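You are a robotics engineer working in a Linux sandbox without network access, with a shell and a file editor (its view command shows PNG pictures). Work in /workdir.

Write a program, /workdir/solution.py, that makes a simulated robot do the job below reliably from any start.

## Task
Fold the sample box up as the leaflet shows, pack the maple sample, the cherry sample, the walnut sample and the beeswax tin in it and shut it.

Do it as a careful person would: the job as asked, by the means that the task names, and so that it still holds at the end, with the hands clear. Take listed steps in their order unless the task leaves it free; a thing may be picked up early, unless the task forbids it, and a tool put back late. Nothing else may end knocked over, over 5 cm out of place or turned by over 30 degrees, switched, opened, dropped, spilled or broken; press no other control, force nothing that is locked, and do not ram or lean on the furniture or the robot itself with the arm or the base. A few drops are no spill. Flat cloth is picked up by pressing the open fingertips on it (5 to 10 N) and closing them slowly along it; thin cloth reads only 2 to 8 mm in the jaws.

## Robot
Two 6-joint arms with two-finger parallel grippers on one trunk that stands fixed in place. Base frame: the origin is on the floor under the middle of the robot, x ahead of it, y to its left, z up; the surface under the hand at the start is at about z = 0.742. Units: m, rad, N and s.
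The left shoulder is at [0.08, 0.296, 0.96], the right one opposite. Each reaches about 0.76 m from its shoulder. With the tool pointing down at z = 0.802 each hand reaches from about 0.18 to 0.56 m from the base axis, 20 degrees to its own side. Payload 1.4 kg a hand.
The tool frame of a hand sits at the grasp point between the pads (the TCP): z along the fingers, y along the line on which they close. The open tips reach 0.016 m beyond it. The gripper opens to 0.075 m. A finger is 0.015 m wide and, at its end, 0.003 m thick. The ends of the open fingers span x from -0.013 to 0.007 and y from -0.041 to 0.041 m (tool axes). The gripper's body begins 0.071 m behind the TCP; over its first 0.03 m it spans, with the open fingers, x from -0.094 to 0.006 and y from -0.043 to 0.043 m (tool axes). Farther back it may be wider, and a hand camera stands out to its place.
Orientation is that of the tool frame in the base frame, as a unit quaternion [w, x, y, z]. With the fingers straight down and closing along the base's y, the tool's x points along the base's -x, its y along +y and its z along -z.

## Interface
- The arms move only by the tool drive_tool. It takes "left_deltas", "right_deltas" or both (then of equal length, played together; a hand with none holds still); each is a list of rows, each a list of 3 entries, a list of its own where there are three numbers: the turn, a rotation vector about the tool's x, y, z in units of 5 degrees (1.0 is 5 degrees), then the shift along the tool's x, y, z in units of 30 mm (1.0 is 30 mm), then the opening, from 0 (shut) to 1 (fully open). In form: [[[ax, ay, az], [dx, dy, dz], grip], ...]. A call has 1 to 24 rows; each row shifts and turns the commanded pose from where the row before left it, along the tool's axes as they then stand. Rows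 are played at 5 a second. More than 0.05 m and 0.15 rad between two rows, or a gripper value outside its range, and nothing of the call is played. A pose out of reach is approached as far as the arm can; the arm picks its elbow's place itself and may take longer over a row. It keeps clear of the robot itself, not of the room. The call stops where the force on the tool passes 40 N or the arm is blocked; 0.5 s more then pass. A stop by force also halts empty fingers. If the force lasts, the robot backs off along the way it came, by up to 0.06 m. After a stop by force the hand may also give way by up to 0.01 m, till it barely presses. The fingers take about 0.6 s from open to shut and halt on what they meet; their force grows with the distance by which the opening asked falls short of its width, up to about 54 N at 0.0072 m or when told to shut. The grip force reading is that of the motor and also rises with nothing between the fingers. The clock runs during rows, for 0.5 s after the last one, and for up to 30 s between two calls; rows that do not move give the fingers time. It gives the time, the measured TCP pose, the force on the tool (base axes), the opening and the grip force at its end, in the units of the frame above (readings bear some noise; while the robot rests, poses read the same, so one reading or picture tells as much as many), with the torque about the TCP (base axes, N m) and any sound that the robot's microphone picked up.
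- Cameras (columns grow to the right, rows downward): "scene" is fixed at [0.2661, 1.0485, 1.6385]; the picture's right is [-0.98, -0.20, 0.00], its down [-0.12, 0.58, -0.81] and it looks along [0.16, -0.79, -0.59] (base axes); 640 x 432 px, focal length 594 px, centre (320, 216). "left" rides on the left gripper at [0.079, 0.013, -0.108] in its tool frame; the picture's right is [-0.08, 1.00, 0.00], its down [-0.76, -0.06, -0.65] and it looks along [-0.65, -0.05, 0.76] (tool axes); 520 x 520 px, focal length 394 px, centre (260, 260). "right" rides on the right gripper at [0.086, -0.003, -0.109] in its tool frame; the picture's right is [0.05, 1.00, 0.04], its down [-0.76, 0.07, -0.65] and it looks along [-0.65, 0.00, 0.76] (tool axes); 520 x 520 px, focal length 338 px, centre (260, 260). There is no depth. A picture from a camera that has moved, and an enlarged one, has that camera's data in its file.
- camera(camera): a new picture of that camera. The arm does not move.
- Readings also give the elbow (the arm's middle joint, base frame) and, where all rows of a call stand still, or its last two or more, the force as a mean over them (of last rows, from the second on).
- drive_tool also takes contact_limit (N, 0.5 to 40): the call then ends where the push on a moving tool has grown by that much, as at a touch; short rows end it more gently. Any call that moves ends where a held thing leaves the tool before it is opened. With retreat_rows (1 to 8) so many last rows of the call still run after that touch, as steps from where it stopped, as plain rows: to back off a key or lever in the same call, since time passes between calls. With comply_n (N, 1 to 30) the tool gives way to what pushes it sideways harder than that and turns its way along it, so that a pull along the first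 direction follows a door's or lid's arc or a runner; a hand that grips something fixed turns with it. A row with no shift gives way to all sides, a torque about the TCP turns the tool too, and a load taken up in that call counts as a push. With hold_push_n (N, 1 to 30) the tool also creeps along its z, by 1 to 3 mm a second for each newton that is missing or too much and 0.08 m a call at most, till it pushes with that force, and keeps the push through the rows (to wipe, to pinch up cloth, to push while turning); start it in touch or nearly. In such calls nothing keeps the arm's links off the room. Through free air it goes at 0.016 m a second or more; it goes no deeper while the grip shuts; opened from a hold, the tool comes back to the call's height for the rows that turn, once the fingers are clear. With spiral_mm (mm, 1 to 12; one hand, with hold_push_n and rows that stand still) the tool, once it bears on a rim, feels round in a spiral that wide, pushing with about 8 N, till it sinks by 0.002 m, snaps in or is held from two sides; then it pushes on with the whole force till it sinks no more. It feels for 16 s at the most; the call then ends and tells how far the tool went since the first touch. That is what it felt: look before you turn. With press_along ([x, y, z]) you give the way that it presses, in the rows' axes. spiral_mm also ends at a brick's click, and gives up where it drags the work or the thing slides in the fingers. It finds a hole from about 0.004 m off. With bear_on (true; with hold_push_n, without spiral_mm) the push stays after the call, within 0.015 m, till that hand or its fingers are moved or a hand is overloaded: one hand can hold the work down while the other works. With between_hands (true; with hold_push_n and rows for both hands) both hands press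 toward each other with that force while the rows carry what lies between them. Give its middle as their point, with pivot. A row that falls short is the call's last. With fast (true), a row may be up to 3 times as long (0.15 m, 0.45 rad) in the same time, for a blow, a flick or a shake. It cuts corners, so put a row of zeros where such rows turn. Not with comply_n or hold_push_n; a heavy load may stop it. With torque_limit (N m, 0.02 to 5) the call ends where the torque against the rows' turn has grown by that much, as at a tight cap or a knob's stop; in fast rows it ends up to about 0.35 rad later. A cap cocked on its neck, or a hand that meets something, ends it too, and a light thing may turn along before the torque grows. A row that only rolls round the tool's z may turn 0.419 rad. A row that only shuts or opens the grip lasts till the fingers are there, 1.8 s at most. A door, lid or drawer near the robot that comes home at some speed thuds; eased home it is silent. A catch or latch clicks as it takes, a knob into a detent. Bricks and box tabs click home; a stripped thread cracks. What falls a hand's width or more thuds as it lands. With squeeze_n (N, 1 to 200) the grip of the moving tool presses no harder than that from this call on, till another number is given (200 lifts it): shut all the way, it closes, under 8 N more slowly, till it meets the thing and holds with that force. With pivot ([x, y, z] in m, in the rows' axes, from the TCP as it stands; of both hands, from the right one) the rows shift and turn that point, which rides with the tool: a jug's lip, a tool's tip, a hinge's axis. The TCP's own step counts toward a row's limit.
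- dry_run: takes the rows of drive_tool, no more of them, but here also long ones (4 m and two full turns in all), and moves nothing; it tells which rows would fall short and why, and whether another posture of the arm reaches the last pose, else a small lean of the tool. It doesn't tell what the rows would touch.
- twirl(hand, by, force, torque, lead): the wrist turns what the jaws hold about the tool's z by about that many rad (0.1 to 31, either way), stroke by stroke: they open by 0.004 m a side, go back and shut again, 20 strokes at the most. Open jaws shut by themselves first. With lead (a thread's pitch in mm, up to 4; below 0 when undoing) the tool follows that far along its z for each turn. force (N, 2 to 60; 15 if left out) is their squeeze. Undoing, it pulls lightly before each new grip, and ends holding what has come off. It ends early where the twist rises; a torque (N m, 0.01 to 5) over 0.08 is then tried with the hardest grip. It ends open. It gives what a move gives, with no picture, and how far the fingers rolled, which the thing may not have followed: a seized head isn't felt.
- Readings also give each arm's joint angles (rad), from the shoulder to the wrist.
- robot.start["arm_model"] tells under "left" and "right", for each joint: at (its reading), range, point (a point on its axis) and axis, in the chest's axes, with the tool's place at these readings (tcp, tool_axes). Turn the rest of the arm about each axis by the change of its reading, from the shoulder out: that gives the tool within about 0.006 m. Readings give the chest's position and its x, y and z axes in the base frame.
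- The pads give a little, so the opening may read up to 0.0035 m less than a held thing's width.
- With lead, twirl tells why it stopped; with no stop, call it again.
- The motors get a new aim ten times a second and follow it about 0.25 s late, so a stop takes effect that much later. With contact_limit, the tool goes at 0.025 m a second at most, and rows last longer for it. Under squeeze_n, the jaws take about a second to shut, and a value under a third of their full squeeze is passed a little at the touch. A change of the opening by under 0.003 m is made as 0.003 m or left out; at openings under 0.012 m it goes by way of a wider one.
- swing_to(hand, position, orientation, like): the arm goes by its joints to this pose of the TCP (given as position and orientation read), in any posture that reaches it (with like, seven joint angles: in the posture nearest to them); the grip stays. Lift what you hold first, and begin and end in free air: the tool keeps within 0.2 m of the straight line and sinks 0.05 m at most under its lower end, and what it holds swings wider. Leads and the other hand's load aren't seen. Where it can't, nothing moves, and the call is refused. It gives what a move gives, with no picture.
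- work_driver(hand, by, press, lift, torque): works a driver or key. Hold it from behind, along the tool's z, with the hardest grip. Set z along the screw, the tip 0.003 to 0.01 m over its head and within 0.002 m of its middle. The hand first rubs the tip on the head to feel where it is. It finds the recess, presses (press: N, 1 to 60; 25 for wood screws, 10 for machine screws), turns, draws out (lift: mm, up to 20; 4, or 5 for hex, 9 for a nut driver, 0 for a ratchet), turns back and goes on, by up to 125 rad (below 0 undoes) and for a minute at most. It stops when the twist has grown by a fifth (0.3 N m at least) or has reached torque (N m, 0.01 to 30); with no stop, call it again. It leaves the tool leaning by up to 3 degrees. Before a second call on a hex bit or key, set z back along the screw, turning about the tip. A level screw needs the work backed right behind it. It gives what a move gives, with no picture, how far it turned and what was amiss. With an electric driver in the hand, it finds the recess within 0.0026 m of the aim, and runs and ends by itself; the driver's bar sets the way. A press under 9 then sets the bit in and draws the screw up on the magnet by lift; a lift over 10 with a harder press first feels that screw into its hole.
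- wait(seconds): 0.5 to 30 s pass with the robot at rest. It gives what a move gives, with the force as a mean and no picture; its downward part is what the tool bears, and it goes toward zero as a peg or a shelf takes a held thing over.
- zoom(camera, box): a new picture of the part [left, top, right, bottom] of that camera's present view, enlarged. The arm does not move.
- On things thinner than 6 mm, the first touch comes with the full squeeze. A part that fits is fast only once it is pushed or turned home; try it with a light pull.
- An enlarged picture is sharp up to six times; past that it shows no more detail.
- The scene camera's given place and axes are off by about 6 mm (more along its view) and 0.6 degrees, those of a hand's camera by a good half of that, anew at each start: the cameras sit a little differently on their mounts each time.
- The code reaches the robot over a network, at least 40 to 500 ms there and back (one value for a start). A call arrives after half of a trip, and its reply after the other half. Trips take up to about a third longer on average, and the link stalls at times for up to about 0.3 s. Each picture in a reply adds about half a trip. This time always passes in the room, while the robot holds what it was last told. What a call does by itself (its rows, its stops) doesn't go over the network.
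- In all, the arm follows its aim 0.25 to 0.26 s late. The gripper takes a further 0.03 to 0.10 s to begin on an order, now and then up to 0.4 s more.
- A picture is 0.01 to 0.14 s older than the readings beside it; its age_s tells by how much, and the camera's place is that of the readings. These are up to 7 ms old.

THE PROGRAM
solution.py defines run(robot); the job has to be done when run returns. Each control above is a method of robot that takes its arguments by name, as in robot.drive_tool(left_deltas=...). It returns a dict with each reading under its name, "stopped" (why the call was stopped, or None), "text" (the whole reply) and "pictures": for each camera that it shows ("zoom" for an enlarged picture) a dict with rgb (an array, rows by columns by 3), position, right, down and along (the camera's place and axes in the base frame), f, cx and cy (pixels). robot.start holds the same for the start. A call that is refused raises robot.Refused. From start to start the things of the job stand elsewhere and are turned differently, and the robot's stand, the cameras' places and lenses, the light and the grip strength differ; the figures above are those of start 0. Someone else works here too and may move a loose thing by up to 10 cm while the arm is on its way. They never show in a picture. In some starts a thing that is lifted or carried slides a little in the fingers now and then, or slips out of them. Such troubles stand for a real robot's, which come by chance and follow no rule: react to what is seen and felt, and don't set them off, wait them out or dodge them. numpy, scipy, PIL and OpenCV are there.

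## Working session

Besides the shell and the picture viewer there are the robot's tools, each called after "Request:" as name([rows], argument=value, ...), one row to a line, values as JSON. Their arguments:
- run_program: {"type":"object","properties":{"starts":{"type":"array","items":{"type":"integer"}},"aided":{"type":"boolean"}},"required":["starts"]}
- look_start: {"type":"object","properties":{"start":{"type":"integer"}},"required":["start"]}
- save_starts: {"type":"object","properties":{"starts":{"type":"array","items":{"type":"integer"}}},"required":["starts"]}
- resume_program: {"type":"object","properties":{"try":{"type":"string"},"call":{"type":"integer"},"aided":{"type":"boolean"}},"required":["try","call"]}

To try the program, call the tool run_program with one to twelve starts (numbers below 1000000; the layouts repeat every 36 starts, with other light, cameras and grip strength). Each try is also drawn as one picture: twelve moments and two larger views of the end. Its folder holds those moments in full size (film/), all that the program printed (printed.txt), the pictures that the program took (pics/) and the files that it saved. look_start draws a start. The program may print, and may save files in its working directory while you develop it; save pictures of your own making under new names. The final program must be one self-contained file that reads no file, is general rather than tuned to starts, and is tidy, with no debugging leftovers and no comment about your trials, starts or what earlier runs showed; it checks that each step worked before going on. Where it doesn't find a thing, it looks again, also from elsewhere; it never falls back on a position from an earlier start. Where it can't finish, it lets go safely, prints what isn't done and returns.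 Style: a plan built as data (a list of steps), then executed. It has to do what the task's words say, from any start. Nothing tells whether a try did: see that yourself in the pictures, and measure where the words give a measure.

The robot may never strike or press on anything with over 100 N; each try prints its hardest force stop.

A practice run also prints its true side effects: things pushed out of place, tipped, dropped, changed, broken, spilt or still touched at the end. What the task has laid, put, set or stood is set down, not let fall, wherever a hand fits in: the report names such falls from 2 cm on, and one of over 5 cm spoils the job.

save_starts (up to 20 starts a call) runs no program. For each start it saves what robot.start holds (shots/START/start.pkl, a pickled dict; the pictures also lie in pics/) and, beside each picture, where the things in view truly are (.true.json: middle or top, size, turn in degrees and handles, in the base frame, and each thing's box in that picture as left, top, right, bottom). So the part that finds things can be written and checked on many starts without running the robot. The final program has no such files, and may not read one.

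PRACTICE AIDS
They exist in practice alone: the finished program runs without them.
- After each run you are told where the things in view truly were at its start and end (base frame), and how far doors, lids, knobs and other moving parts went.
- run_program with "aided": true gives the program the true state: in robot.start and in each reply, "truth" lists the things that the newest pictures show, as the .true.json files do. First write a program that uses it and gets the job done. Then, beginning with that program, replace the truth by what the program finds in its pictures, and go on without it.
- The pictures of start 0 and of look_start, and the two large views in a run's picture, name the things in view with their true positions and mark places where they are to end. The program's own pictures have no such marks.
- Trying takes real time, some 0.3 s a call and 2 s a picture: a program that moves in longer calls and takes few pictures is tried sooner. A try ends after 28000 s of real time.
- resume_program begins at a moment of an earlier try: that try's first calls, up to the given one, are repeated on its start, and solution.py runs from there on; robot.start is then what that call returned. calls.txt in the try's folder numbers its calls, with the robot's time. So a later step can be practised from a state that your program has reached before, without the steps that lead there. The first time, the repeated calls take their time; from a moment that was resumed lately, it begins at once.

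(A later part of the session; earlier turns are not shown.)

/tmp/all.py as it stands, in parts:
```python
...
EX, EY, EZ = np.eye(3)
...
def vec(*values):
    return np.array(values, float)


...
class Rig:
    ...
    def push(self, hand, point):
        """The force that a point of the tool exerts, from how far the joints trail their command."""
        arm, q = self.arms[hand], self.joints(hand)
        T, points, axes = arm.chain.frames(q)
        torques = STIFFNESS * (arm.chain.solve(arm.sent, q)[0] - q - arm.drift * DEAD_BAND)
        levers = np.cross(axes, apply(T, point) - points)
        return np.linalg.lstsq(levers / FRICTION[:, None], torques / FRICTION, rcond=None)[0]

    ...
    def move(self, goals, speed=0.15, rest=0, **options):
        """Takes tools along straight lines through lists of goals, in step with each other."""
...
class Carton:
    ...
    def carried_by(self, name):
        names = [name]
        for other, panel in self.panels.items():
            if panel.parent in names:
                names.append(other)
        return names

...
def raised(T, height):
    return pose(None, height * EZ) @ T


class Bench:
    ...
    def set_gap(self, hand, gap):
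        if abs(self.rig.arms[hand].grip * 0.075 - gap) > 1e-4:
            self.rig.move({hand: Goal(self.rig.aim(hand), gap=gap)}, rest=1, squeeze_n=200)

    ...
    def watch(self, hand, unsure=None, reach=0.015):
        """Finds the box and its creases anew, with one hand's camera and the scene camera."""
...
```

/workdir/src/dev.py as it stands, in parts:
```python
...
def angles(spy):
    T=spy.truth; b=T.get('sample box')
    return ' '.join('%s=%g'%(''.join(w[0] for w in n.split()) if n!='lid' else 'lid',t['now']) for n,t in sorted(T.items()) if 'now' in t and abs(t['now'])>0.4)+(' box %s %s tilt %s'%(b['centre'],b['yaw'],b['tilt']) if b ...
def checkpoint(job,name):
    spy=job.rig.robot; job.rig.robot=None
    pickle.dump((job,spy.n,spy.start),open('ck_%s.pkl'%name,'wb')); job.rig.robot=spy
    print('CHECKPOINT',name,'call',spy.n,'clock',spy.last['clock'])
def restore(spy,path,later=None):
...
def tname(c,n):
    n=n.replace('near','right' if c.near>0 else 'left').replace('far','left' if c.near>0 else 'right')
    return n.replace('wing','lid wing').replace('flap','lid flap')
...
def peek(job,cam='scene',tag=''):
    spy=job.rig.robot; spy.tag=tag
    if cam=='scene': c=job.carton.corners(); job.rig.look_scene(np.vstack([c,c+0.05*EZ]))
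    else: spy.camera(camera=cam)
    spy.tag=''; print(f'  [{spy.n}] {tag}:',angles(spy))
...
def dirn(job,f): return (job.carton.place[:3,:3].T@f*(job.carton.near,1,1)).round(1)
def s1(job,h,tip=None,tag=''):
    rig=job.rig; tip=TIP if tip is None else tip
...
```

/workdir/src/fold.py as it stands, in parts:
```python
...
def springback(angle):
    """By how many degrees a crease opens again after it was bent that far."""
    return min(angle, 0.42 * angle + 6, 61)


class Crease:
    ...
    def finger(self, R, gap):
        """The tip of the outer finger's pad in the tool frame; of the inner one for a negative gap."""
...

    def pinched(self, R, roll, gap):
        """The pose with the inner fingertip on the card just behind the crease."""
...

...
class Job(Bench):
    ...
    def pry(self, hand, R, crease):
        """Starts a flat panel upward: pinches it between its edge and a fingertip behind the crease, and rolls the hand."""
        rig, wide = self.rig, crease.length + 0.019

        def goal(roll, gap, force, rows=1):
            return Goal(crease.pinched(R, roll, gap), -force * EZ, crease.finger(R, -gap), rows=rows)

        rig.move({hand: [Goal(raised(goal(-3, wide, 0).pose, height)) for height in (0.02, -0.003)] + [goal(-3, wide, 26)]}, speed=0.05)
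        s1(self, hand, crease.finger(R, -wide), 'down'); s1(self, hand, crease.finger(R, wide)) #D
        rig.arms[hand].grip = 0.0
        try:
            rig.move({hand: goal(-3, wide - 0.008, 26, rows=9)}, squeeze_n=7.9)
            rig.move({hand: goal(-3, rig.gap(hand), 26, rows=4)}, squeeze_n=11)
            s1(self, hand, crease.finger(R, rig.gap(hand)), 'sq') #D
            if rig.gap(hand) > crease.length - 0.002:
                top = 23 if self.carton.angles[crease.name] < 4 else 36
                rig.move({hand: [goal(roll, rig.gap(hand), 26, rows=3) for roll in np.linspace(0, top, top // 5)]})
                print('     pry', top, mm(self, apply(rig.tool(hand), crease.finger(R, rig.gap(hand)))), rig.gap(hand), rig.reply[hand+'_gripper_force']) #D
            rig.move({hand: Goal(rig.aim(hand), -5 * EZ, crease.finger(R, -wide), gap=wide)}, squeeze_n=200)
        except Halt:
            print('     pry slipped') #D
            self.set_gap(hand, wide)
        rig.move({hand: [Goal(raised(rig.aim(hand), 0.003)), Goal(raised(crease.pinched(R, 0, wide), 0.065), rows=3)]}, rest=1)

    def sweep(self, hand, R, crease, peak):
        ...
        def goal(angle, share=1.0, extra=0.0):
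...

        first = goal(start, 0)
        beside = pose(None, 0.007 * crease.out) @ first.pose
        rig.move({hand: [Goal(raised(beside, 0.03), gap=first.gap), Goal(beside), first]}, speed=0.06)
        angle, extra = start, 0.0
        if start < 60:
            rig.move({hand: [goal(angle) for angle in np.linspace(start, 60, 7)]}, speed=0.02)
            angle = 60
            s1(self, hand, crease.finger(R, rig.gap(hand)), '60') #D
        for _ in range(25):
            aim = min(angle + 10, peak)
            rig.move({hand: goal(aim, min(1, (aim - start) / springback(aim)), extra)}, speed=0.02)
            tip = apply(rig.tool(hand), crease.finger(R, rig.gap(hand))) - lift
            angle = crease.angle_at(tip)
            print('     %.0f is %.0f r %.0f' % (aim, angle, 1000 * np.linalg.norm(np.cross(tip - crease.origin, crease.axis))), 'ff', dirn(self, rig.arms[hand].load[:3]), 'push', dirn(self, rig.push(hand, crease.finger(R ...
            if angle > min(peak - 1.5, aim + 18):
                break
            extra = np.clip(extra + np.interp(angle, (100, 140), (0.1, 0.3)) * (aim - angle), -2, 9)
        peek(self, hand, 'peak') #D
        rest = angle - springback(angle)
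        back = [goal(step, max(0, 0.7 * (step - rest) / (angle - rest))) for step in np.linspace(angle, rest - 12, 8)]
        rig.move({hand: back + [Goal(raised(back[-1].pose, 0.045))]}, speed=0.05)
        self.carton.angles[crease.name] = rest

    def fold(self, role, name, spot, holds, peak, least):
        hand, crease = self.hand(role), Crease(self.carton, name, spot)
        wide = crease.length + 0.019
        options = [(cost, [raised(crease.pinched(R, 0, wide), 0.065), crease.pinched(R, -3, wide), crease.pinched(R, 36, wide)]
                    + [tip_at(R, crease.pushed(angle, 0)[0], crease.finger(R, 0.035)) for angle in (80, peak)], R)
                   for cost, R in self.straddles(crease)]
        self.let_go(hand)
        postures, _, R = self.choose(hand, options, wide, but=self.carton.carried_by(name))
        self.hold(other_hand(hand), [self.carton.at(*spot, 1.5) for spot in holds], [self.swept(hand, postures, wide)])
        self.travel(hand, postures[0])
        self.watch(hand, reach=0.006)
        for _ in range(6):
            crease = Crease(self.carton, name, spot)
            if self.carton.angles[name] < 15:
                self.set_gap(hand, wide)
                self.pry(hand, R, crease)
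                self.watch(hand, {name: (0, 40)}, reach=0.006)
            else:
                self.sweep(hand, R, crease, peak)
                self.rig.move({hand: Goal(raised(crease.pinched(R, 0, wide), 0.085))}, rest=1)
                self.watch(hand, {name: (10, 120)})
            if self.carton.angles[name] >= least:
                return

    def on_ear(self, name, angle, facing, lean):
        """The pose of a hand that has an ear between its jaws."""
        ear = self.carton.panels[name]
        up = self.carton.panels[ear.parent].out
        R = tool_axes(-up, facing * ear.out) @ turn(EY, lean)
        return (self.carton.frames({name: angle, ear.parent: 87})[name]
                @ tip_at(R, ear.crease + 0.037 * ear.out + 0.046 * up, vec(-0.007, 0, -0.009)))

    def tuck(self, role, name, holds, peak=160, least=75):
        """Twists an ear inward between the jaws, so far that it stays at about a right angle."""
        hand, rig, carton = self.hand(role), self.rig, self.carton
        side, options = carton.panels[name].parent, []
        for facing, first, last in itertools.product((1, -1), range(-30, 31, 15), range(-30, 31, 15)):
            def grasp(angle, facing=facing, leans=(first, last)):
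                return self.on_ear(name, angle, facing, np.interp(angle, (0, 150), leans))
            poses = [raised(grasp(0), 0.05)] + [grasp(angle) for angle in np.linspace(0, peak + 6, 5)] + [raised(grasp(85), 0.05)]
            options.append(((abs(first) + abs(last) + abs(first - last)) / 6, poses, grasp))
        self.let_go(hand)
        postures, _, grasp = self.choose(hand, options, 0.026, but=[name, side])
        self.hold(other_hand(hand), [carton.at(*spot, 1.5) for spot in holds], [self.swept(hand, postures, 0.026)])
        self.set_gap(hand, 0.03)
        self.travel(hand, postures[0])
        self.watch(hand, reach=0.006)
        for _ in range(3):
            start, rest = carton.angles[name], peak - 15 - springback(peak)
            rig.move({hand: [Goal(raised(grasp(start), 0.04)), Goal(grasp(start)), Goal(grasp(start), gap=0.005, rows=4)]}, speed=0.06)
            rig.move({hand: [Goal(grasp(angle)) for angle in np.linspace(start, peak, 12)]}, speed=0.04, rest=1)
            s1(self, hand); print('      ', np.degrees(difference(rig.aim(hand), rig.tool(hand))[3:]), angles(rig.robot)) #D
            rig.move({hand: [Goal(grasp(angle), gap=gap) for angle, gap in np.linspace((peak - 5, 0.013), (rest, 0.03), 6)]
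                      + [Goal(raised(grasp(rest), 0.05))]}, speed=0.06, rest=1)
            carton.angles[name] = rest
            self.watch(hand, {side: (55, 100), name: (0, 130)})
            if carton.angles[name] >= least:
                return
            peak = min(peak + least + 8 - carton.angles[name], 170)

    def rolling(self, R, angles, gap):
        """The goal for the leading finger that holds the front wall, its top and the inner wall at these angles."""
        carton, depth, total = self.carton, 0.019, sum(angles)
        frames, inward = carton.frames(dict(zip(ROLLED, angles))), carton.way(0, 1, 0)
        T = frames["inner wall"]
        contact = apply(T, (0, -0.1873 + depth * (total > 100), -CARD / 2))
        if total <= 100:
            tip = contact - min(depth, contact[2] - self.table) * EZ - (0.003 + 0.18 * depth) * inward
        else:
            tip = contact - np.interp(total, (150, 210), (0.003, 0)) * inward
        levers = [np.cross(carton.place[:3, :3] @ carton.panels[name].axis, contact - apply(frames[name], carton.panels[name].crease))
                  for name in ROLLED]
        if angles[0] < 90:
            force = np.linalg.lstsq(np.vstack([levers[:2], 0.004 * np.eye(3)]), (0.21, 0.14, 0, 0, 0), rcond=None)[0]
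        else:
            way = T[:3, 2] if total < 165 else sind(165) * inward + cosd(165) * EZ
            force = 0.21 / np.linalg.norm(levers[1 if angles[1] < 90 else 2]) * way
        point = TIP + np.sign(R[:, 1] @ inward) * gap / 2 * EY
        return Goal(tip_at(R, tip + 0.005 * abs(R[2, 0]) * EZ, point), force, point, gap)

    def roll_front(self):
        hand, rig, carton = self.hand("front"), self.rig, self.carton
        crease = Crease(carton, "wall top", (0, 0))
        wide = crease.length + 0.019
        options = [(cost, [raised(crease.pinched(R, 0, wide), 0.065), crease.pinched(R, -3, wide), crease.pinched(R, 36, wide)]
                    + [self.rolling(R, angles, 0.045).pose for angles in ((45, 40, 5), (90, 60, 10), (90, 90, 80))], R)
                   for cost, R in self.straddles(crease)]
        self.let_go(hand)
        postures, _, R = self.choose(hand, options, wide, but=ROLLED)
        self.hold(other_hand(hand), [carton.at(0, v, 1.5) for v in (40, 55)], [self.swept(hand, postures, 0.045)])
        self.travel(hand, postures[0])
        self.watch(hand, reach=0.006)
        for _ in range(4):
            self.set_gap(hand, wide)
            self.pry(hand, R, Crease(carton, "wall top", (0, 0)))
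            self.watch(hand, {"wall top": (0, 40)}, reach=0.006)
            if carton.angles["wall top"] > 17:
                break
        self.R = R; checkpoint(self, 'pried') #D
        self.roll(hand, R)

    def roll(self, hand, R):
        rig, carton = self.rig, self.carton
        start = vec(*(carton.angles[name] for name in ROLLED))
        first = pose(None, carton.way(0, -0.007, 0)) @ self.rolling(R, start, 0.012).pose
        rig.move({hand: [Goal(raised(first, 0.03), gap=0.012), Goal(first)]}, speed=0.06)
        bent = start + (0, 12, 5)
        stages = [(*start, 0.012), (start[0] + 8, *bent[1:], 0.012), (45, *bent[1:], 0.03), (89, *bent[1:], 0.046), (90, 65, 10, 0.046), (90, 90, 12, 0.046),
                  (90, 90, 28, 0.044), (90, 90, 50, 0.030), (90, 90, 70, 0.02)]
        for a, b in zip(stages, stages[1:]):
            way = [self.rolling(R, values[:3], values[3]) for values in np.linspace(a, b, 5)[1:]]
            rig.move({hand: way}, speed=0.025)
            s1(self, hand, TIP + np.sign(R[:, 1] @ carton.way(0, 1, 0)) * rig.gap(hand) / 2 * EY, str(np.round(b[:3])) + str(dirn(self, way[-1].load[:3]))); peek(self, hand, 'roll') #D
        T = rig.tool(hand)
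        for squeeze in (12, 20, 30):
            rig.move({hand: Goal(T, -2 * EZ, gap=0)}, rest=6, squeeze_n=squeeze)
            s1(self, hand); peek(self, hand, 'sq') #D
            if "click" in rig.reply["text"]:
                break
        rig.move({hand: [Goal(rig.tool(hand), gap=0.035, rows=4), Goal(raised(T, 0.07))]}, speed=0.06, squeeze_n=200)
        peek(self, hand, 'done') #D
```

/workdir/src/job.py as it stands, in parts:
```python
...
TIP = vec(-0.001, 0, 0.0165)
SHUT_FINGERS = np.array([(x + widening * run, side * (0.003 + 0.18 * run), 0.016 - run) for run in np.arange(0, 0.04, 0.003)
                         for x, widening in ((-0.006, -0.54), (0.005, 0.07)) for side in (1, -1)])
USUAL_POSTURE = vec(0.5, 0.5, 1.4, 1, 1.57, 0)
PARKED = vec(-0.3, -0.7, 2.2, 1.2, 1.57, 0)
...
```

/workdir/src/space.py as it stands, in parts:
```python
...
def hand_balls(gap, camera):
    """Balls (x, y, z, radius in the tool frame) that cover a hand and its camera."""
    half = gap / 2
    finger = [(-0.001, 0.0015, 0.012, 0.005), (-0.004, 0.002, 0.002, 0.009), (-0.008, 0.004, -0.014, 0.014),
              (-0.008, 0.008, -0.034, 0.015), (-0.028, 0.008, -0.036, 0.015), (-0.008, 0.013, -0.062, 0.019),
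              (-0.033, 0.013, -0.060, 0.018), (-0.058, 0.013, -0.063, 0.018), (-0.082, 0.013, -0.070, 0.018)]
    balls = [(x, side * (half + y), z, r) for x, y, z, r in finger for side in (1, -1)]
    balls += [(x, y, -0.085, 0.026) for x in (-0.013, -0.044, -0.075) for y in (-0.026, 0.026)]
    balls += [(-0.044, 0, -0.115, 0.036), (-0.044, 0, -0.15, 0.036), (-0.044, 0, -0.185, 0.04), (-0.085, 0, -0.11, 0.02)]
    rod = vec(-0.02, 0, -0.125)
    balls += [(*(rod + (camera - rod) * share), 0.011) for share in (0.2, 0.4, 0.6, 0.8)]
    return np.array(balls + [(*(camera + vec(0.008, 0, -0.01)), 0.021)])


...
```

```bash
cd /workdir
python3 - <<'E'
s=open('src/fold.py').read()
s=s.replace("return min(angle, 0.42 * angle + 6, 61)","return min(angle, 0.42 * angle + 6)")
s=s.replace("top = 23 if self.carton.angles[crease.name] < 4 else 36","top = 42")
s=s.replace("crease.pinched(R, 36, wide)","crease.pinched(R, 42, wide)")
s=s.replace("ear.crease + 0.037 * ear.out + 0.046 * up, vec(-0.007, 0, -0.009)))","ear.crease + (0.041 + 0.003 * facing) * ear.out + 0.045 * up, vec(-0.007, 0, -0.002)))")
s=s.replace("""            force = np.linalg.lstsq(np.vstack([levers[:2], 0.004 * np.eye(3)]), (0.21, 0.14, 0, 0, 0), rcond=None)[0]
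""","""            force = np.interp(angles[0], (15, 60), (3.8, 2.4)) * inward + np.interp(angles[0], (0, 30), (1.0, 0)) * EZ
""")
s=s.replace("(0.003 + 0.18 * depth) * inward","(0.003 + 0.27 * depth) * inward")
s=s.replace("""            if angle > min(peak - 1.5, aim + 18):
                break
""","""            if angle > min(peak - 1.5, aim + 18, 165):
                break
""").replace("""        peek(self, hand, 'peak') #D
        rest = angle""","""        if peak > 165:
            angle = peak
            rig.move({hand: goal(peak, 1, 12)}, speed=0.02, rest=3); s1(self, hand, crease.finger(R, 0.035))
        peek(self, hand, 'peak') #D
        rest = angle""")
s=s.replace("; peek(self, hand, 'roll') #D","; print('        ', angles(rig.robot)) #D").replace("s1(self, hand); peek(self, hand, 'sq') #D","s1(self, hand); print('        ', angles(rig.robot)) #D")
open('src/fold.py','w').write(s)
s=open('src/space.py').read()
s=s.replace("""              (-0.008, 0.008, -0.034, 0.015), (-0.028, 0.008, -0.036, 0.015), (-0.008, 0.013, -0.062, 0.019),
              (-0.033""","""              (-0.019, 0.004, -0.017, 0.012), (-0.008, 0.008, -0.034, 0.015), (-0.034, 0.008, -0.038, 0.016),
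              (-0.008, 0.013, -0.062, 0.019), (-0.033""").replace("""(-0.058, 0.013, -0.063, 0.018), (-0.082""","""(-0.058, 0.013, -0.063, 0.018),
              (-0.082""")
open('src/space.py','w').write(s)
s=open('src/job.py').read()
a=s.index('SHUT_FINGERS'); b=s.index('USUAL_POSTURE =')
s=s[:a]+s[b:]
open('src/job.py','w').write(s)
s=open('src/dev.py').read()
s=s.replace("if 'now' in t and abs(t['now'])>0.4)","if 'now' in t and abs(t['now'])>1.5)")
open('src/dev.py','w').write(s)
E
cat > exp/a5.py <<'E'
def main(spy):
    job=restore(spy,'043/nfe')
    try: job.roll_front(); checkpoint(job,'rolled')
    except Failure: traceback.print_exc(file=_sys.stdout); return
    job.fold('lid','near wing',(0,235),[(0,160),(-40,160),(-70,150)],177,70); checkpoint(job,'nw')
E
./mk a5
```

```text
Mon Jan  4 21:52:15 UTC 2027
```

Request:
resume_program(try="043_start12", call=227, aided=true)

```text
start 12: the program ran to its end; ended at 718 s after 45 calls; force stops 0; side effects: sample box lid is still touched; picture: runs/044_start12/film.png
truly, at the start (base frame, m): sample box middle [0.47, 0.077, 0.736], turned -169.0 degrees; maple sample middle [0.347, 0.424, 0.743], turned 20.0 degrees; sample box inside top [0.47, 0.075, 0.737], turned -169.0 degrees; cherry sample middle [0.718, 0.369, 0.743], turned -112.0 degrees; walnut sample middle [0.46, 0.465, 0.743], turned 63.0 degrees; beeswax tin middle [0.41, -0.308, 0.743], turned -160.0 degrees; sample box right front ear middle [0.33, 0.159, 0.736], turned to -0.0 degrees (shut 90.0, open 0.0); sample box right back ear middle [0.37, -0.051, 0.736], turned to 0.0 degrees (shut 90.0, open 0.0); sample box right side middle [0.35, 0.054, 0.736], turned to 0.0 degrees (shut 90.0, open 0.0); sample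 box inner wall middle [0.439, 0.238, 0.736], turned to -0.0 degrees (shut 90.0, open 0.0); sample box wall top middle [0.444, 0.21, 0.736], turned to -0.0 degrees (shut 90.0, open 0.0); sample box front wall middle [0.45, 0.182, 0.736], turned to -0.0 degrees (shut 90.0, open 0.0); sample box right lid wing middle [0.4, -0.153, 0.736], turned to 0.0 degrees (shut 90.0, open 0.0); sample box back wall middle [0.49, -0.029, 0.736], turned to -0.0 degrees (shut 90.0, open 0.0); sample box lid middle [0.509, -0.129, 0.736], turned to 0.0 degrees (shut 90.0, open 0.0); sample box left front ear middle [0.57, 0.205, 0.736], turned to -0.0 degrees (shut 90.0, open 0.0)
truly, at the end (base frame, m): sample box middle [0.396, 0.074, 0.736], turned -177.0 degrees; maple sample middle [0.347, 0.424, 0.743], turned 20.0 degrees; sample box inside top [0.396, 0.073, 0.737], turned -177.0 degrees; cherry sample middle [0.718, 0.369, 0.743], turned -112.0 degrees; walnut sample middle [0.46, 0.465, 0.743], turned 63.0 degrees; sample box back wall middle [0.402, -0.033, 0.736], turned to -0.0 degrees (shut 90.0, open 0.0); sample box lid middle [0.408, -0.135, 0.736], turned to 0.0 degrees (shut 90.0, open 0.0); sample box left back ear middle [0.504, -0.026, 0.761], turned to -1.3 degrees (shut 90.0, open 0.0); sample box right lid wing middle [0.297, -0.144, 0.736], turned to 0.1 degrees (shut 90.0, open 0.0); sample box left lid wing middle [0.52, -0.131, 0.736], turned to 0.1 degrees (shut 90.0, open 0.0); sample box right back ear middle [0.301, -0.038, 0.761], turned to -0.9 degrees (shut 90.0, open 0.0); sample box lid flap middle [0.413, -0.232, 0.736], turned to 0.0 degrees (shut 90.0, open 0.0); sample box left side middle [0.497, 0.08, 0.761], turned to 79.0 degrees (shut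 90.0, open 0.0); sample box right side middle [0.295, 0.069, 0.761], turned to 80.0 degrees (shut 90.0, open 0.0); sample box left front ear middle [0.464, 0.162, 0.766], turned to 78.9 degrees (shut 90.0, open 0.0); sample box front wall middle [0.39, 0.172, 0.756], turned to 51.8 degrees (shut 90.0, open 0.0)
truly, parts that move: sample box right front ear turns from 90 (shut) to 0 (open) degrees: -0 at the start, -1 to 154.6 on the way, 81 at the end; sample box right back ear turns from 90 (shut) to 0 (open) degrees: 0 at the start, -1 to 0 on the way, -0.9 at the end; sample box right side turns from 90 (shut) to 0 (open) degrees: 0 at the start, 0 to 86 on the way, 80 at the end; sample box inner wall turns from 90 (shut) to 0 (open) degrees: -0 at the start, -0 to 66.9 on the way, 35.6 at the end; sample box wall top turns from 90 (shut) to 0 (open) degrees: -0 at the start, -0 to 32.7 on the way, 14.7 at the end; sample box front wall turns from 90 (shut) to 0 (open) degrees: -0 at the start, -0.1 to 91.5 on the way, 51.8 at the end; sample box right lid wing turns from 90 (shut) to 0 (open) degrees: 0 at the start, 0 to 0.1 on the way, 0.1 at the end; sample box back wall turns from 90 (shut) to 0 (open) degrees: -0 at the start, -0.1 to 0.1 on the way, -0 at the end
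)
         ~~~~^^^^^
  File "solution.py", line 1544, in main
    job.fold('lid','near wing',(0,235),[(0,160),(-40,160),(-70,150)],177,70); checkpoint(job,'nw')
    ~~~~~~~~^^^^^^^^^^^^^^^^^^^^^^^^^^^^^^^^^^^^^^^^^^^^^^^^^^^^^^^^^^^^^^^^
  File "solution.py", line 1357, in fold
    self.watch(hand, reach=0.006)
    ~~~~~~~~~~^^^^^^^^^^^^^^^^^^^
  File "solution.py", line 1095, in watch
    raise Failure("the box isn't seen where it should be")
sol.Failure: the box isn't seen where it should be
.............................................................................................................................................................................................................................................................................................................................................................................................................................................................................................................................................................................................................................................................................................................................................................................................................................................................................................................................................................................................................................................................................................................................................................................................................................................................................................................................................................................................................................................................................................................................................................................................................................................................................................................................................................................................................................................................................................................................................................................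...................................................................................................
```

```bash
cd /workdir && ./out 90 190
```

```text
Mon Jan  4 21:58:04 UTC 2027
/workdir/runs/044_start12
   choose left cost 5 z [-17.4  -0.  -98.5] q [ 10.  26. 111.  38.  92.  13.] min q3 88
   choose right cost 31 z [-49.4 -41.1 -76.6] q [ 36.  34. 128. -22.  85.  85.] min q3 126
  [233] watch  fit 210/286 moved [2. 1.] -0.1 err [ 4. -0.  0.] tilt 0
    down l aim [   0.  -122.5    2.4] is [   4.  -123.5   -0.1] F [ 0.3  4.  27.1] push [  0.3   0.  -23.7] g73.7
     l aim [   0.1 -196.2   -1.5] is [   4.  -197.2   -1.7] F [ 0.3  4.  27.1] push [ -0.2  -8.5 -23.8] g73.7
    sq l aim [   0.1 -188.4   -1.1] is [   2.  -189.5   -1. ] F [ 0.9  0.3 23.7] push [ -0.3  -7.8 -24.5] g66.0
     pry 42 [   2.4 -167.1   35.3] 0.0517 5.0
  [242] watch wt=15(11.5)[4/4] iw=-0(5.1)[100/122] fit 210/276 moved [1. 0.] -0.4 err [5. 1. 0.] tilt 0
    down l aim [   0.  -122.5    2.4] is [   2.  -122.8    0.7] F [ 1.3  2.1 24.9] push [  0.1   0.1 -24.2] g73.9
     l aim [   0.5 -196.2   -1.5] is [   2.4 -196.5   -1. ] F [ 1.3  2.1 24.9] push [ -0.3  -8.6 -24.3] g73.9
    sq l aim [   0.5 -191.2   -1.2] is [   4.4 -190.8   -1.7] F [-0.3  3.1 23.6] push [ -0.3  -8.2 -24.4] g65.8
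     pry 42 [   2.7 -166.2   32.1] 0.046 10.4
  [250] watch wt=23(10.2)[4/4] iw=-0(16.5)[89/129] fit 197/285 moved [-1. -1.] -0.1 err [ 4. -0.  0.] tilt 0
CHECKPOINT pried call 250 clock 638.0
    [ 8. 35.  5.][-0.   3.8  0.7] l aim [   0.  -178.6   28.5] is [   1.1 -170.6   30.3] F [-0.3 -2.6 -1.6] push [-0.3  2.6 -0.2] g11.4
         fw=4.6 iw=28 lfe=75.7 ls=73.6 rfe=81 rs=77.1 wt=23.7 box [0.396, 0.074, 0.736] -177.0 tilt 0
    [45. 35.  5.][-0.   2.9  0. ] l aim [  -0.  -132.5   72.3] is [   1.3 -125.9   71.1] F [ 2.1 -3.  -1.4] push [0.1 1.7 1.7] g30.4
         fw=34.7 iw=32.6 lfe=75.7 ls=73.6 rfe=81 rs=77.1 wt=29 box [0.396, 0.074, 0.736] -177.0 tilt 0
    [89. 35.  5.][-0.   2.4  0. ] l aim [  0.  -65.4  81. ] is [  0.9 -59.8  83.7] F [ 5.8 -5.4  0.6] push [-0.2  1.9 -0.4] g44.4
         fw=84.6 iw=27.8 lfe=88.7 ls=73.1 rfe=88.1 rs=77 wt=24.5 box [0.396, 0.074, 0.736] -177.0 tilt 0
    [90 65 10][-0.   1.5 -5.7] l aim [  0.  -50.8  63.7] is [  0.2 -45.5  70. ] F [ 0.6 -1.4  7.8] push [-0.4  1.6 -8.1] g44.4
         fw=91.5 iw=46.1 lfe=101.4 ls=75 rfe=95.2 rs=77.7 wt=23.5 box [0.396, 0.074, 0.736] -177.0 tilt 0
    [90 90 12][-0.   1.9 -7. ] l aim [  0.  -47.7  47.3] is [  0.6 -43.2  63.8] F [-0.2 -3.4 14.3] push [ -1.    3.1 -14.7] g44.4
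         fw=91.5 iw=56.1 lfe=102.9 ls=76.4 rfe=95.2 rs=78.4 wt=23.6 box [0.396, 0.074, 0.736] -177.0 tilt 0
    [90 90 28][-0.   1.9 -7. ] l aim [ -0.  -48.3  39.7] is [  0.5 -42.9  58.9] F [ 2.4 -3.5 14.8] push [ -1.2   3.3 -16.1] g44.4
         fw=91.4 iw=63.3 lfe=103.7 ls=78.1 rfe=95.2 rs=78.9 wt=24 box [0.396, 0.074, 0.736] -177.0 tilt 0
    [90 90 50][-0.   1.9 -7. ] l aim [ -0.  -53.8  30.8] is [  0.2 -46.2  56.5] F [ 3.1 -3.7 19.6] push [ -1.7   3.4 -19.6] g32.1
         fw=91.4 iw=66.9 lfe=104.1 ls=79.5 rfe=95.4 rs=79.4 wt=24.5 box [0.396, 0.074, 0.736] -177.0 tilt 0
    [90 90 70][-0.   1.9 -7. ] l aim [ -0.  -62.1  25.3] is [ -0.5 -54.7  56.2] F [ 1.5 -1.9 22.7] push [ -2.2   3.9 -23. ] g22.2
         fw=91.4 iw=66 lfe=104.5 ls=80.3 rfe=96 rs=79.9 wt=27 box [0.396, 0.074, 0.736] -177.0 tilt 0
     l aim [ -0.5 -65.8  56. ] is [ -1.2 -63.6  60.3] F [-0.7  0.2  3.1] push [-0.5  0.3 -4.4] g0.0
         fw=86.2 iw=60.1 lfe=88.7 ls=79.7 rfe=88.7 rs=80 wt=28.9 box [0.396, 0.074, 0.736] -177.0 tilt 0
     l aim [ -0.5 -65.8  56. ] is [ -1.2 -63.6  60.3] F [ 0.3 -0.7  4.1] push [-0.5  0.3 -4.4] g0.0
         fw=86.2 iw=60.1 lfe=88.7 ls=79.7 rfe=88.7 rs=80 wt=28.9 box [0.396, 0.074, 0.736] -177.0 tilt 0
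     l aim [ -0.5 -65.8  56. ] is [ -1.2 -63.6  60.3] F [-0.  -0.4  3.9] push [-0.5  0.3 -4.4] g0.0
         fw=86.2 iw=60.1 lfe=88.7 ls=79.6 rfe=88.7 rs=80 wt=28.9 box [0.396, 0.074, 0.736] -177.0 tilt 0
  [264] done: fw=51.8 iw=35.6 lfe=78.9 ls=79 rfe=81 rs=80 wt=14.7 box [0.396, 0.074, 0.736] -177.0 tilt 0
CHECKPOINT rolled call 264 clock 672.5
   choose right cost 5 z [ -0.  -17.4 -98.5] q [ 31.  11. 130.  34.  81. -61.] min q3 83
   choose left cost 59 z [-13.9  62.8 -76.6] q [33. 56. 80. 16. 63. 40.] min q3 79
  [272] watch fw=0(51.8)[0/24] ns=76(80.0)[28/55] fs=74(79.0)[36/51] ffe=75(78.9)[3/40] fit 142/364 moved [1. 0.] 0.3 err [ 5. -0.  0.] tilt 0
Traceback (most recent call last):
  File "solution.py", line 1509, in run
    try: main(spy)
         ~~~~^^^^^
  File "solution.py", line 1544, in main
    job.fold('lid','near wing',(0,235),[(0,160),(-40,160),(-70,150)],177,70); checkpoint(job,'nw')
    ~~~~~~~~^^^^^^^^^^^^^^^^^^^^^^^^^^^^^^^^^^^^^^^^^^^^^^^^^^^^^^^^^^^^^^^^
  File "solution.py", line 1357, in fold
    self.watch(hand, reach=0.006)
    ~~~~~~~~~~^^^^^^^^^^^^^^^^^^^
  File "solution.py", line 1095, in watch
    raise Failure("the box isn't seen where it should be")
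sol.Failure: the box isn't seen where it should be
```

```bash
cd /workdir
cat > exp/a5.py <<'E'
def main(spy):
    job=restore(spy,'039/fs'); c=job.carton; c.angles['near side']=81
    job.fold('front','far side',(0,-40),[(0,40),(20,60),(50,70)],166,84); checkpoint(job,'fs')
    job.fold('front','near side',(0,-40),[(0,40),(-40,60),(0,70),(-70,70)],166,84); checkpoint(job,'ns')
    job.fold('lid','near wing',(0,235),[(0,160),(-40,160),(-70,150)],177,70); checkpoint(job,'nw')
E
python3 - <<'E'
s=open('/workdir/src/fold.py').read()
s=s.replace("""'push', dirn(self, rig.push(hand, crease.finger(R, 0.035)))) #D""","""'push', dirn(self, rig.push(hand, crease.finger(R, 0.035))), true_angle(self, crease.name)) #D""")
s=s.replace("for _ in range(25):","for _ in range(14):")
open('/workdir/src/fold.py','w').write(s)
open('/workdir/src/dev.py','a').write('''def true_angle(job,n): return job.rig.robot.truth.get(tname(job.carton,n),{}).get('now')
''')
E
./mk a5
```

```text
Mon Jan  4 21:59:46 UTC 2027
```

Request:
resume_program(try="039_start12", call=201, aided=true)

```text
start 12: the program ran to its end; ended at 543 s after 28 calls; force stops 0; side effects: sample box is still touched; picture: runs/045_start12/film.png
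truly, at the start (base frame, m): sample box middle [0.47, 0.077, 0.736], turned -169.0 degrees; maple sample middle [0.347, 0.424, 0.743], turned 20.0 degrees; sample box inside top [0.47, 0.075, 0.737], turned -169.0 degrees; cherry sample middle [0.718, 0.369, 0.743], turned -112.0 degrees; walnut sample middle [0.46, 0.465, 0.743], turned 63.0 degrees; beeswax tin middle [0.41, -0.308, 0.743], turned -160.0 degrees; sample box right front ear middle [0.33, 0.159, 0.736], turned to -0.0 degrees (shut 90.0, open 0.0); sample box right back ear middle [0.37, -0.051, 0.736], turned to 0.0 degrees (shut 90.0, open 0.0); sample box right side middle [0.35, 0.054, 0.736], turned to 0.0 degrees (shut 90.0, open 0.0); sample box inner wall middle [0.439, 0.238, 0.736], turned to -0.0 degrees (shut 90.0, open 0.0); sample box wall top middle [0.444, 0.21, 0.736], turned to -0.0 degrees (shut 90.0, open 0.0); sample box front wall middle [0.45, 0.182, 0.736], turned to -0.0 degrees (shut 90.0, open 0.0); sample box right lid wing middle [0.4, -0.153, 0.736], turned to 0.0 degrees (shut 90.0, open 0.0); sample box back wall middle [0.49, -0.029, 0.736], turned to -0.0 degrees (shut 90.0, open 0.0); sample box lid middle [0.509, -0.129, 0.736], turned to 0.0 degrees (shut 90.0, open 0.0); sample box left front ear middle [0.57, 0.205, 0.736], turned to -0.0 degrees (shut 90.0, open 0.0)
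truly, at the end (base frame, m): sample box middle [0.4, 0.075, 0.736], turned -178.0 degrees; maple sample middle [0.347, 0.424, 0.743], turned 20.0 degrees; sample box inside top [0.4, 0.073, 0.737], turned -178.0 degrees; cherry sample middle [0.718, 0.369, 0.743], turned -112.0 degrees; walnut sample middle [0.46, 0.465, 0.743], turned 63.0 degrees; beeswax tin middle [0.41, -0.308, 0.743], turned -160.0 degrees; sample box right back ear middle [0.303, -0.035, 0.761], turned to -1.0 degrees (shut 90.0, open 0.0); sample box back wall middle [0.403, -0.032, 0.736], turned to 0.0 degrees (shut 90.0, open 0.0); sample box right side middle [0.3, 0.072, 0.761], turned to 81.5 degrees (shut 90.0, open 0.0); sample box left front ear middle [0.51, 0.179, 0.763], turned to -39.9 degrees (shut 90.0, open 0.0); sample box left side middle [0.495, 0.078, 0.761], turned to 94.0 degrees (shut 90.0, open 0.0); sample box lid middle [0.407, -0.134, 0.736], turned to -0.0 degrees (shut 90.0, open 0.0); sample box right lid wing middle [0.295, -0.141, 0.736], turned to 0.1 degrees (shut 90.0, open 0.0); sample box left back ear middle [0.516, -0.022, 0.762], turned to -39.9 degrees (shut 90.0, open 0.0); sample box front wall middle [0.397, 0.182, 0.736], turned to -0.0 degrees (shut 90.0, open 0.0); sample box wall top middle [0.396, 0.211, 0.736], turned to -0.0 degrees (shut 90.0, open 0.0)
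truly, parts that move: sample box right front ear turns from 90 (shut) to 0 (open) degrees: -0 at the start, -1 to -0 on the way, -1 at the end; sample box right back ear turns from 90 (shut) to 0 (open) degrees: 0 at the start, -1 to 0 on the way, -1 at the end; sample box right side turns from 90 (shut) to 0 (open) degrees: 0 at the start, 0 to 81.6 on the way, 81.5 at the end; sample box inner wall turns from 90 (shut) to 0 (open) degrees: -0 at the start, -0 to -0 on the way, -0 at the end; sample box wall top turns from 90 (shut) to 0 (open) degrees: -0 at the start, -0 to -0 on the way, -0 at the end; sample box front wall turns from 90 (shut) to 0 (open) degrees: -0 at the start, -0 to -0 on the way, -0 at the end; sample box right lid wing turns from 90 (shut) to 0 (open) degrees: 0 at the start, 0 to 0.1 on the way, 0.1 at the end; sample box back wall turns from 90 (shut) to 0 (open) degrees: -0 at the start, -0 to -0 on the way, 0 at the end
       ~~~~^^^^^
  File "solution.py", line 1543, in main
    job.fold('front','far side',(0,-40),[(0,40),(20,60),(50,70)],166,84); checkpoint(job,'fs')
    ~~~~~~~~^^^^^^^^^^^^^^^^^^^^^^^^^^^^^^^^^^^^^^^^^^^^^^^^^^^^^^^^^^^^
  File "solution.py", line 1367, in fold
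    self.watch(hand, {name: (10, 120)})
    ~~~~~~~~~~^^^^^^^^^^^^^^^^^^^^^^^^^
  File "solution.py", line 1095, in watch
    raise Failure("the box isn't seen where it should be")
sol.Failure: the box isn't seen where it should be
................................................................................................................................................................................................................................................................................................................................................................................................................................................................................................................................................................................................................................................................................................................................................................................................................................................................................................................................................................................................................................................................................................................................................................................................................................................................................................................................................................................................................................................................................................................................................................................................................................................................................................................................................................................................................................................................................................................................................................................................................................................................................
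```

```bash
cd /workdir && ./out 90 190
```

```text
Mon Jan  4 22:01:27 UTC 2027
/workdir/runs/045_start12
   choose left cost 17 z [ -0.   50.  -86.6] q [ 14.  54.  63.  57.  60. -72.] min q3 61
   choose right cost 15 z [ -4.7 -16.7 -98.5] q [ 38.  39. 100.  33.  83.  83.] min q3 98
  [208] watch  fit 289/390 moved [ 1. -2.] -0.0 err [4. 1. 0.] tilt 0
     88 is 90 r 34 ff [ 0.8 -0.   0. ] push [ 1.  -0.4  1.6] 88.9
     100 is 108 r 34 ff [ 2.2 -0.  -0.4] push [ 1.9 -0.5  1.3] 104.2
     118 is 125 r 35 ff [ 2.7 -0.  -1.4] push [ 2.7 -0.5  0.4] 120.3
     135 is 140 r 35 ff [ 3. -0. -3.] push [ 3.7 -0.6 -0.6] 134.8
     150 is 142 r 34 ff [ 2.8 -0.  -4.8] push [ 3.1  0.3 -4.6] 136.2
     152 is 145 r 34 ff [ 3.7 -0.  -7. ] push [ 4.1  0.4 -6.7] 137.3
     155 is 148 r 35 ff [ 4.4 -0.  -9.3] push [ 4.8  0.6 -9.1] 139.6
     158 is 153 r 36 ff [  4.8  -0.  -11.7] push [  5.2   0.7 -11.4] 142.0
     163 is 155 r 35 ff [  4.1  -0.  -13.6] push [  4.2   1.  -14.3] 143.3
     165 is 158 r 36 ff [  4.3  -0.  -16.2] push [  4.2   1.2 -17.1] 145.3
     166 is 160 r 36 ff [  4.2  -0.  -16.8] push [  4.2   1.  -17.6] 147.4
     166 is 160 r 36 ff [  4.2  -0.  -16.8] push [  4.2   1.  -17.5] 148.1
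     166 is 162 r 36 ff [  4.2  -0.  -16.8] push [  4.3   0.8 -17.1] 150.1
     166 is 167 r 37 ff [  4.2  -0.  -16.8] push [  4.4   0.5 -15.9] 157.3
     l aim [-61.  -40.   12.9] is [-59.5 -42.6  10.2] F [-4.9 -0.4 19.7] push [  5.3   0.3 -18.1] g35.2
  [225] peak: lbe=-75.9 lfe=-75.9 ls=160.3 rs=81.6 box [0.4, 0.075, 0.736] -178.0 tilt 0
  [229] watch ns=73(81.5)[21/42] fs=93(94.0)[61/98] ffe=-0(-39.9)[2/35] fbe=-1(-39.9)[1/33] fit 213/403 moved [-0.  0.] 0.1 err [4. 1. 0.] tilt 0
Traceback (most recent call last):
  File "solution.py", line 1509, in run
    try: main(spy)
         ~~~~^^^^^
  File "solution.py", line 1543, in main
    job.fold('front','far side',(0,-40),[(0,40),(20,60),(50,70)],166,84); checkpoint(job,'fs')
    ~~~~~~~~^^^^^^^^^^^^^^^^^^^^^^^^^^^^^^^^^^^^^^^^^^^^^^^^^^^^^^^^^^^^
  File "solution.py", line 1367, in fold
    self.watch(hand, {name: (10, 120)})
    ~~~~~~~~~~^^^^^^^^^^^^^^^^^^^^^^^^^
  File "solution.py", line 1095, in watch
    raise Failure("the box isn't seen where it should be")
sol.Failure: the box isn't seen where it should be
```

```bash
cd /workdir
cat > exp/a5.py <<'E'
def main(spy):
    job=restore(spy,'039/fs','045:229'); c=job.carton; c.angles.update({'near side':81,'far side':94,'far front ear':-40,'far back ear':-40})
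    def attempt(f,*a):
        try: f(*a)
        except Failure as e: print('FAILED',e)
    attempt(job.fold,'front','near side',(0,-40),[(0,40),(-40,60),(0,70),(-70,70)],157,80); checkpoint(job,'ns')
    attempt(job.fold,'lid','near wing',(0,235),[(0,160),(-40,160),(-70,150)],177,70); checkpoint(job,'nw')
    job.tuck('front','far front ear',[(0,60),(0,110),(0,160),(0,210)]); checkpoint(job,'ffe')
    job.tuck('front','near front ear',[(0,60),(0,110),(0,160),(0,210)]); checkpoint(job,'nfe')
    job.roll_front(); checkpoint(job,'rolled')
E
python3 - <<'E'
s=open('/workdir/src/fold.py').read()
s=s.replace("self.watch(hand, {name: (10, 120)})","self.watch(hand, {name: (10, 120), **{ear: (-55, 5) for ear in self.carton.carried_by(name)[1:]}})")
s=s.replace("(aim - angle), -2, 9)","(aim - angle), -2, 12)")
s=s.replace("poses = [raised(grasp(0), 0.05)] + [grasp(angle) for angle in np.linspace(0, peak + 6, 5)]","poses = [raised(grasp(start), 0.05)] + [grasp(angle) for angle in np.linspace(start, peak + 3, 5)]")
s=s.replace("side, options = carton.panels[name].parent, []","side, start, options = carton.panels[name].parent, 0.7 * carton.angles[name], []")
s=s.replace("start, rest = carton.angles[name], peak - 15 - springback(peak)","start, rest = max(carton.angles[name], 0.7 * carton.angles[name]), peak - 4 - springback(peak)")
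s=s.replace("        self.set_gap(hand, 0.03)\n","        self.set_gap(hand, 0.04)\n")
s=s.replace("""self.watch(hand, {"wall top": (0, 40)}, reach=0.006)
            if carton.angles["wall top"] > 17:""","""carton.angles["wall top"] = 10
            self.watch(hand, {"inner wall": (-10, 30)}, reach=0.006)
            if carton.angles["inner wall"] > 4:""")
open('/workdir/src/fold.py','w').write(s)
E
./mk a5
```

```text
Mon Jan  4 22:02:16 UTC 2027
```

Request:
resume_program(try="045_start12", call=229, aided=true)

```text
start 12: the program ran to its end; ended at 714 s after 58 calls; force stops 0; side effects: none; picture: runs/046_start12/film.png
truly, at the start (base frame, m): sample box middle [0.47, 0.077, 0.736], turned -169.0 degrees; maple sample middle [0.347, 0.424, 0.743], turned 20.0 degrees; sample box inside top [0.47, 0.075, 0.737], turned -169.0 degrees; cherry sample middle [0.718, 0.369, 0.743], turned -112.0 degrees; walnut sample middle [0.46, 0.465, 0.743], turned 63.0 degrees; beeswax tin middle [0.41, -0.308, 0.743], turned -160.0 degrees; sample box right front ear middle [0.33, 0.159, 0.736], turned to -0.0 degrees (shut 90.0, open 0.0); sample box right back ear middle [0.37, -0.051, 0.736], turned to 0.0 degrees (shut 90.0, open 0.0); sample box right side middle [0.35, 0.054, 0.736], turned to 0.0 degrees (shut 90.0, open 0.0); sample box inner wall middle [0.439, 0.238, 0.736], turned to -0.0 degrees (shut 90.0, open 0.0); sample box wall top middle [0.444, 0.21, 0.736], turned to -0.0 degrees (shut 90.0, open 0.0); sample box front wall middle [0.45, 0.182, 0.736], turned to -0.0 degrees (shut 90.0, open 0.0); sample box right lid wing middle [0.4, -0.153, 0.736], turned to 0.0 degrees (shut 90.0, open 0.0); sample box back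 wall middle [0.49, -0.029, 0.736], turned to -0.0 degrees (shut 90.0, open 0.0); sample box lid middle [0.509, -0.129, 0.736], turned to 0.0 degrees (shut 90.0, open 0.0); sample box left front ear middle [0.57, 0.205, 0.736], turned to -0.0 degrees (shut 90.0, open 0.0)
truly, at the end (base frame, m): sample box middle [0.397, 0.072, 0.736], turned -177.0 degrees; maple sample middle [0.347, 0.424, 0.743], turned 20.0 degrees; sample box inside top [0.397, 0.07, 0.737], turned -177.0 degrees; cherry sample middle [0.718, 0.369, 0.743], turned -112.0 degrees; walnut sample middle [0.46, 0.465, 0.743], turned 63.0 degrees; beeswax tin middle [0.41, -0.308, 0.743], turned -160.0 degrees; sample box right lid wing middle [0.32, -0.145, 0.755], turned to 100.4 degrees (shut 90.0, open 0.0); sample box right back ear middle [0.29, -0.035, 0.762], turned to -36.0 degrees (shut 90.0, open 0.0); sample box lid middle [0.408, -0.137, 0.736], turned to 0.0 degrees (shut 90.0, open 0.0); sample box lid flap middle [0.413, -0.234, 0.736], turned to 0.6 degrees (shut 90.0, open 0.0); sample box back wall middle [0.402, -0.035, 0.736], turned to -0.0 degrees (shut 90.0, open 0.0); sample box right side middle [0.301, 0.067, 0.761], turned to 91.8 degrees (shut 90.0, open 0.0); sample box left lid wing middle [0.52, -0.134, 0.736], turned to 0.3 degrees (shut 90.0, open 0.0); sample box left back ear middle [0.515, -0.022, 0.762], turned to -39.8 degrees (shut 90.0, open 0.0); sample box right front ear middle [0.278, 0.168, 0.762], turned to -36.0 degrees (shut 90.0, open 0.0); sample box left side middle [0.491, 0.077, 0.761], turned to 93.6 degrees (shut 90.0, open 0.0)
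truly, parts that move: sample box right front ear turns from 90 (shut) to 0 (open) degrees: -0 at the start, -70.4 to -0 on the way, -36 at the end; sample box right back ear turns from 90 (shut) to 0 (open) degrees: 0 at the start, -70.4 to 0 on the way, -36 at the end; sample box right side turns from 90 (shut) to 0 (open) degrees: 0 at the start, 0 to 158.6 on the way, 91.8 at the end; sample box inner wall turns from 90 (shut) to 0 (open) degrees: -0 at the start, -0 to 0.2 on the way, 0.2 at the end; sample box wall top turns from 90 (shut) to 0 (open) degrees: -0 at the start, -0 to 0.2 on the way, 0.2 at the end; sample box front wall turns from 90 (shut) to 0 (open) degrees: -0 at the start, -0.1 to -0 on the way, -0 at the end; sample box right lid wing turns from 90 (shut) to 0 (open) degrees: 0 at the start, 0 to 172 on the way, 100.4 at the end; sample box back wall turns from 90 (shut) to 0 (open) degrees: -0 at the start, -1.5 to -0 on the way, -0 at the end
ine 1046, in hold
    self.park(other_hand(hand))
    ~~~~~~~~~^^^^^^^^^^^^^^^^^^
  File "solution.py", line 990, in park
    self.travel(hand, PARKED)
    ~~~~~~~~~~~^^^^^^^^^^^^^^
  File "solution.py", line 987, in travel
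    self.rig.swing({hand: way})
    ~~~~~~~~~~~~~~^^^^^^^^^^^^^
  File "solution.py", line 551, in swing
    self.play(paths)
    ~~~~~~~~~^^^^^^^
  File "solution.py", line 505, in play
    raise Halt("an arm was stopped on its way")
sol.Halt: an arm was stopped on its way
................................................................................................................................................................................................................................................................................................................................................................................................................................................................................................................................................................................................................................................................................................................................................................................................................................................................................................................................................................................................................................................................................................................................................................................................................................................................................................................................................................................................................................................................................................................................................................................................................................................................................................................................................................................................................................................................................................................................................................................................................................................................................
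```

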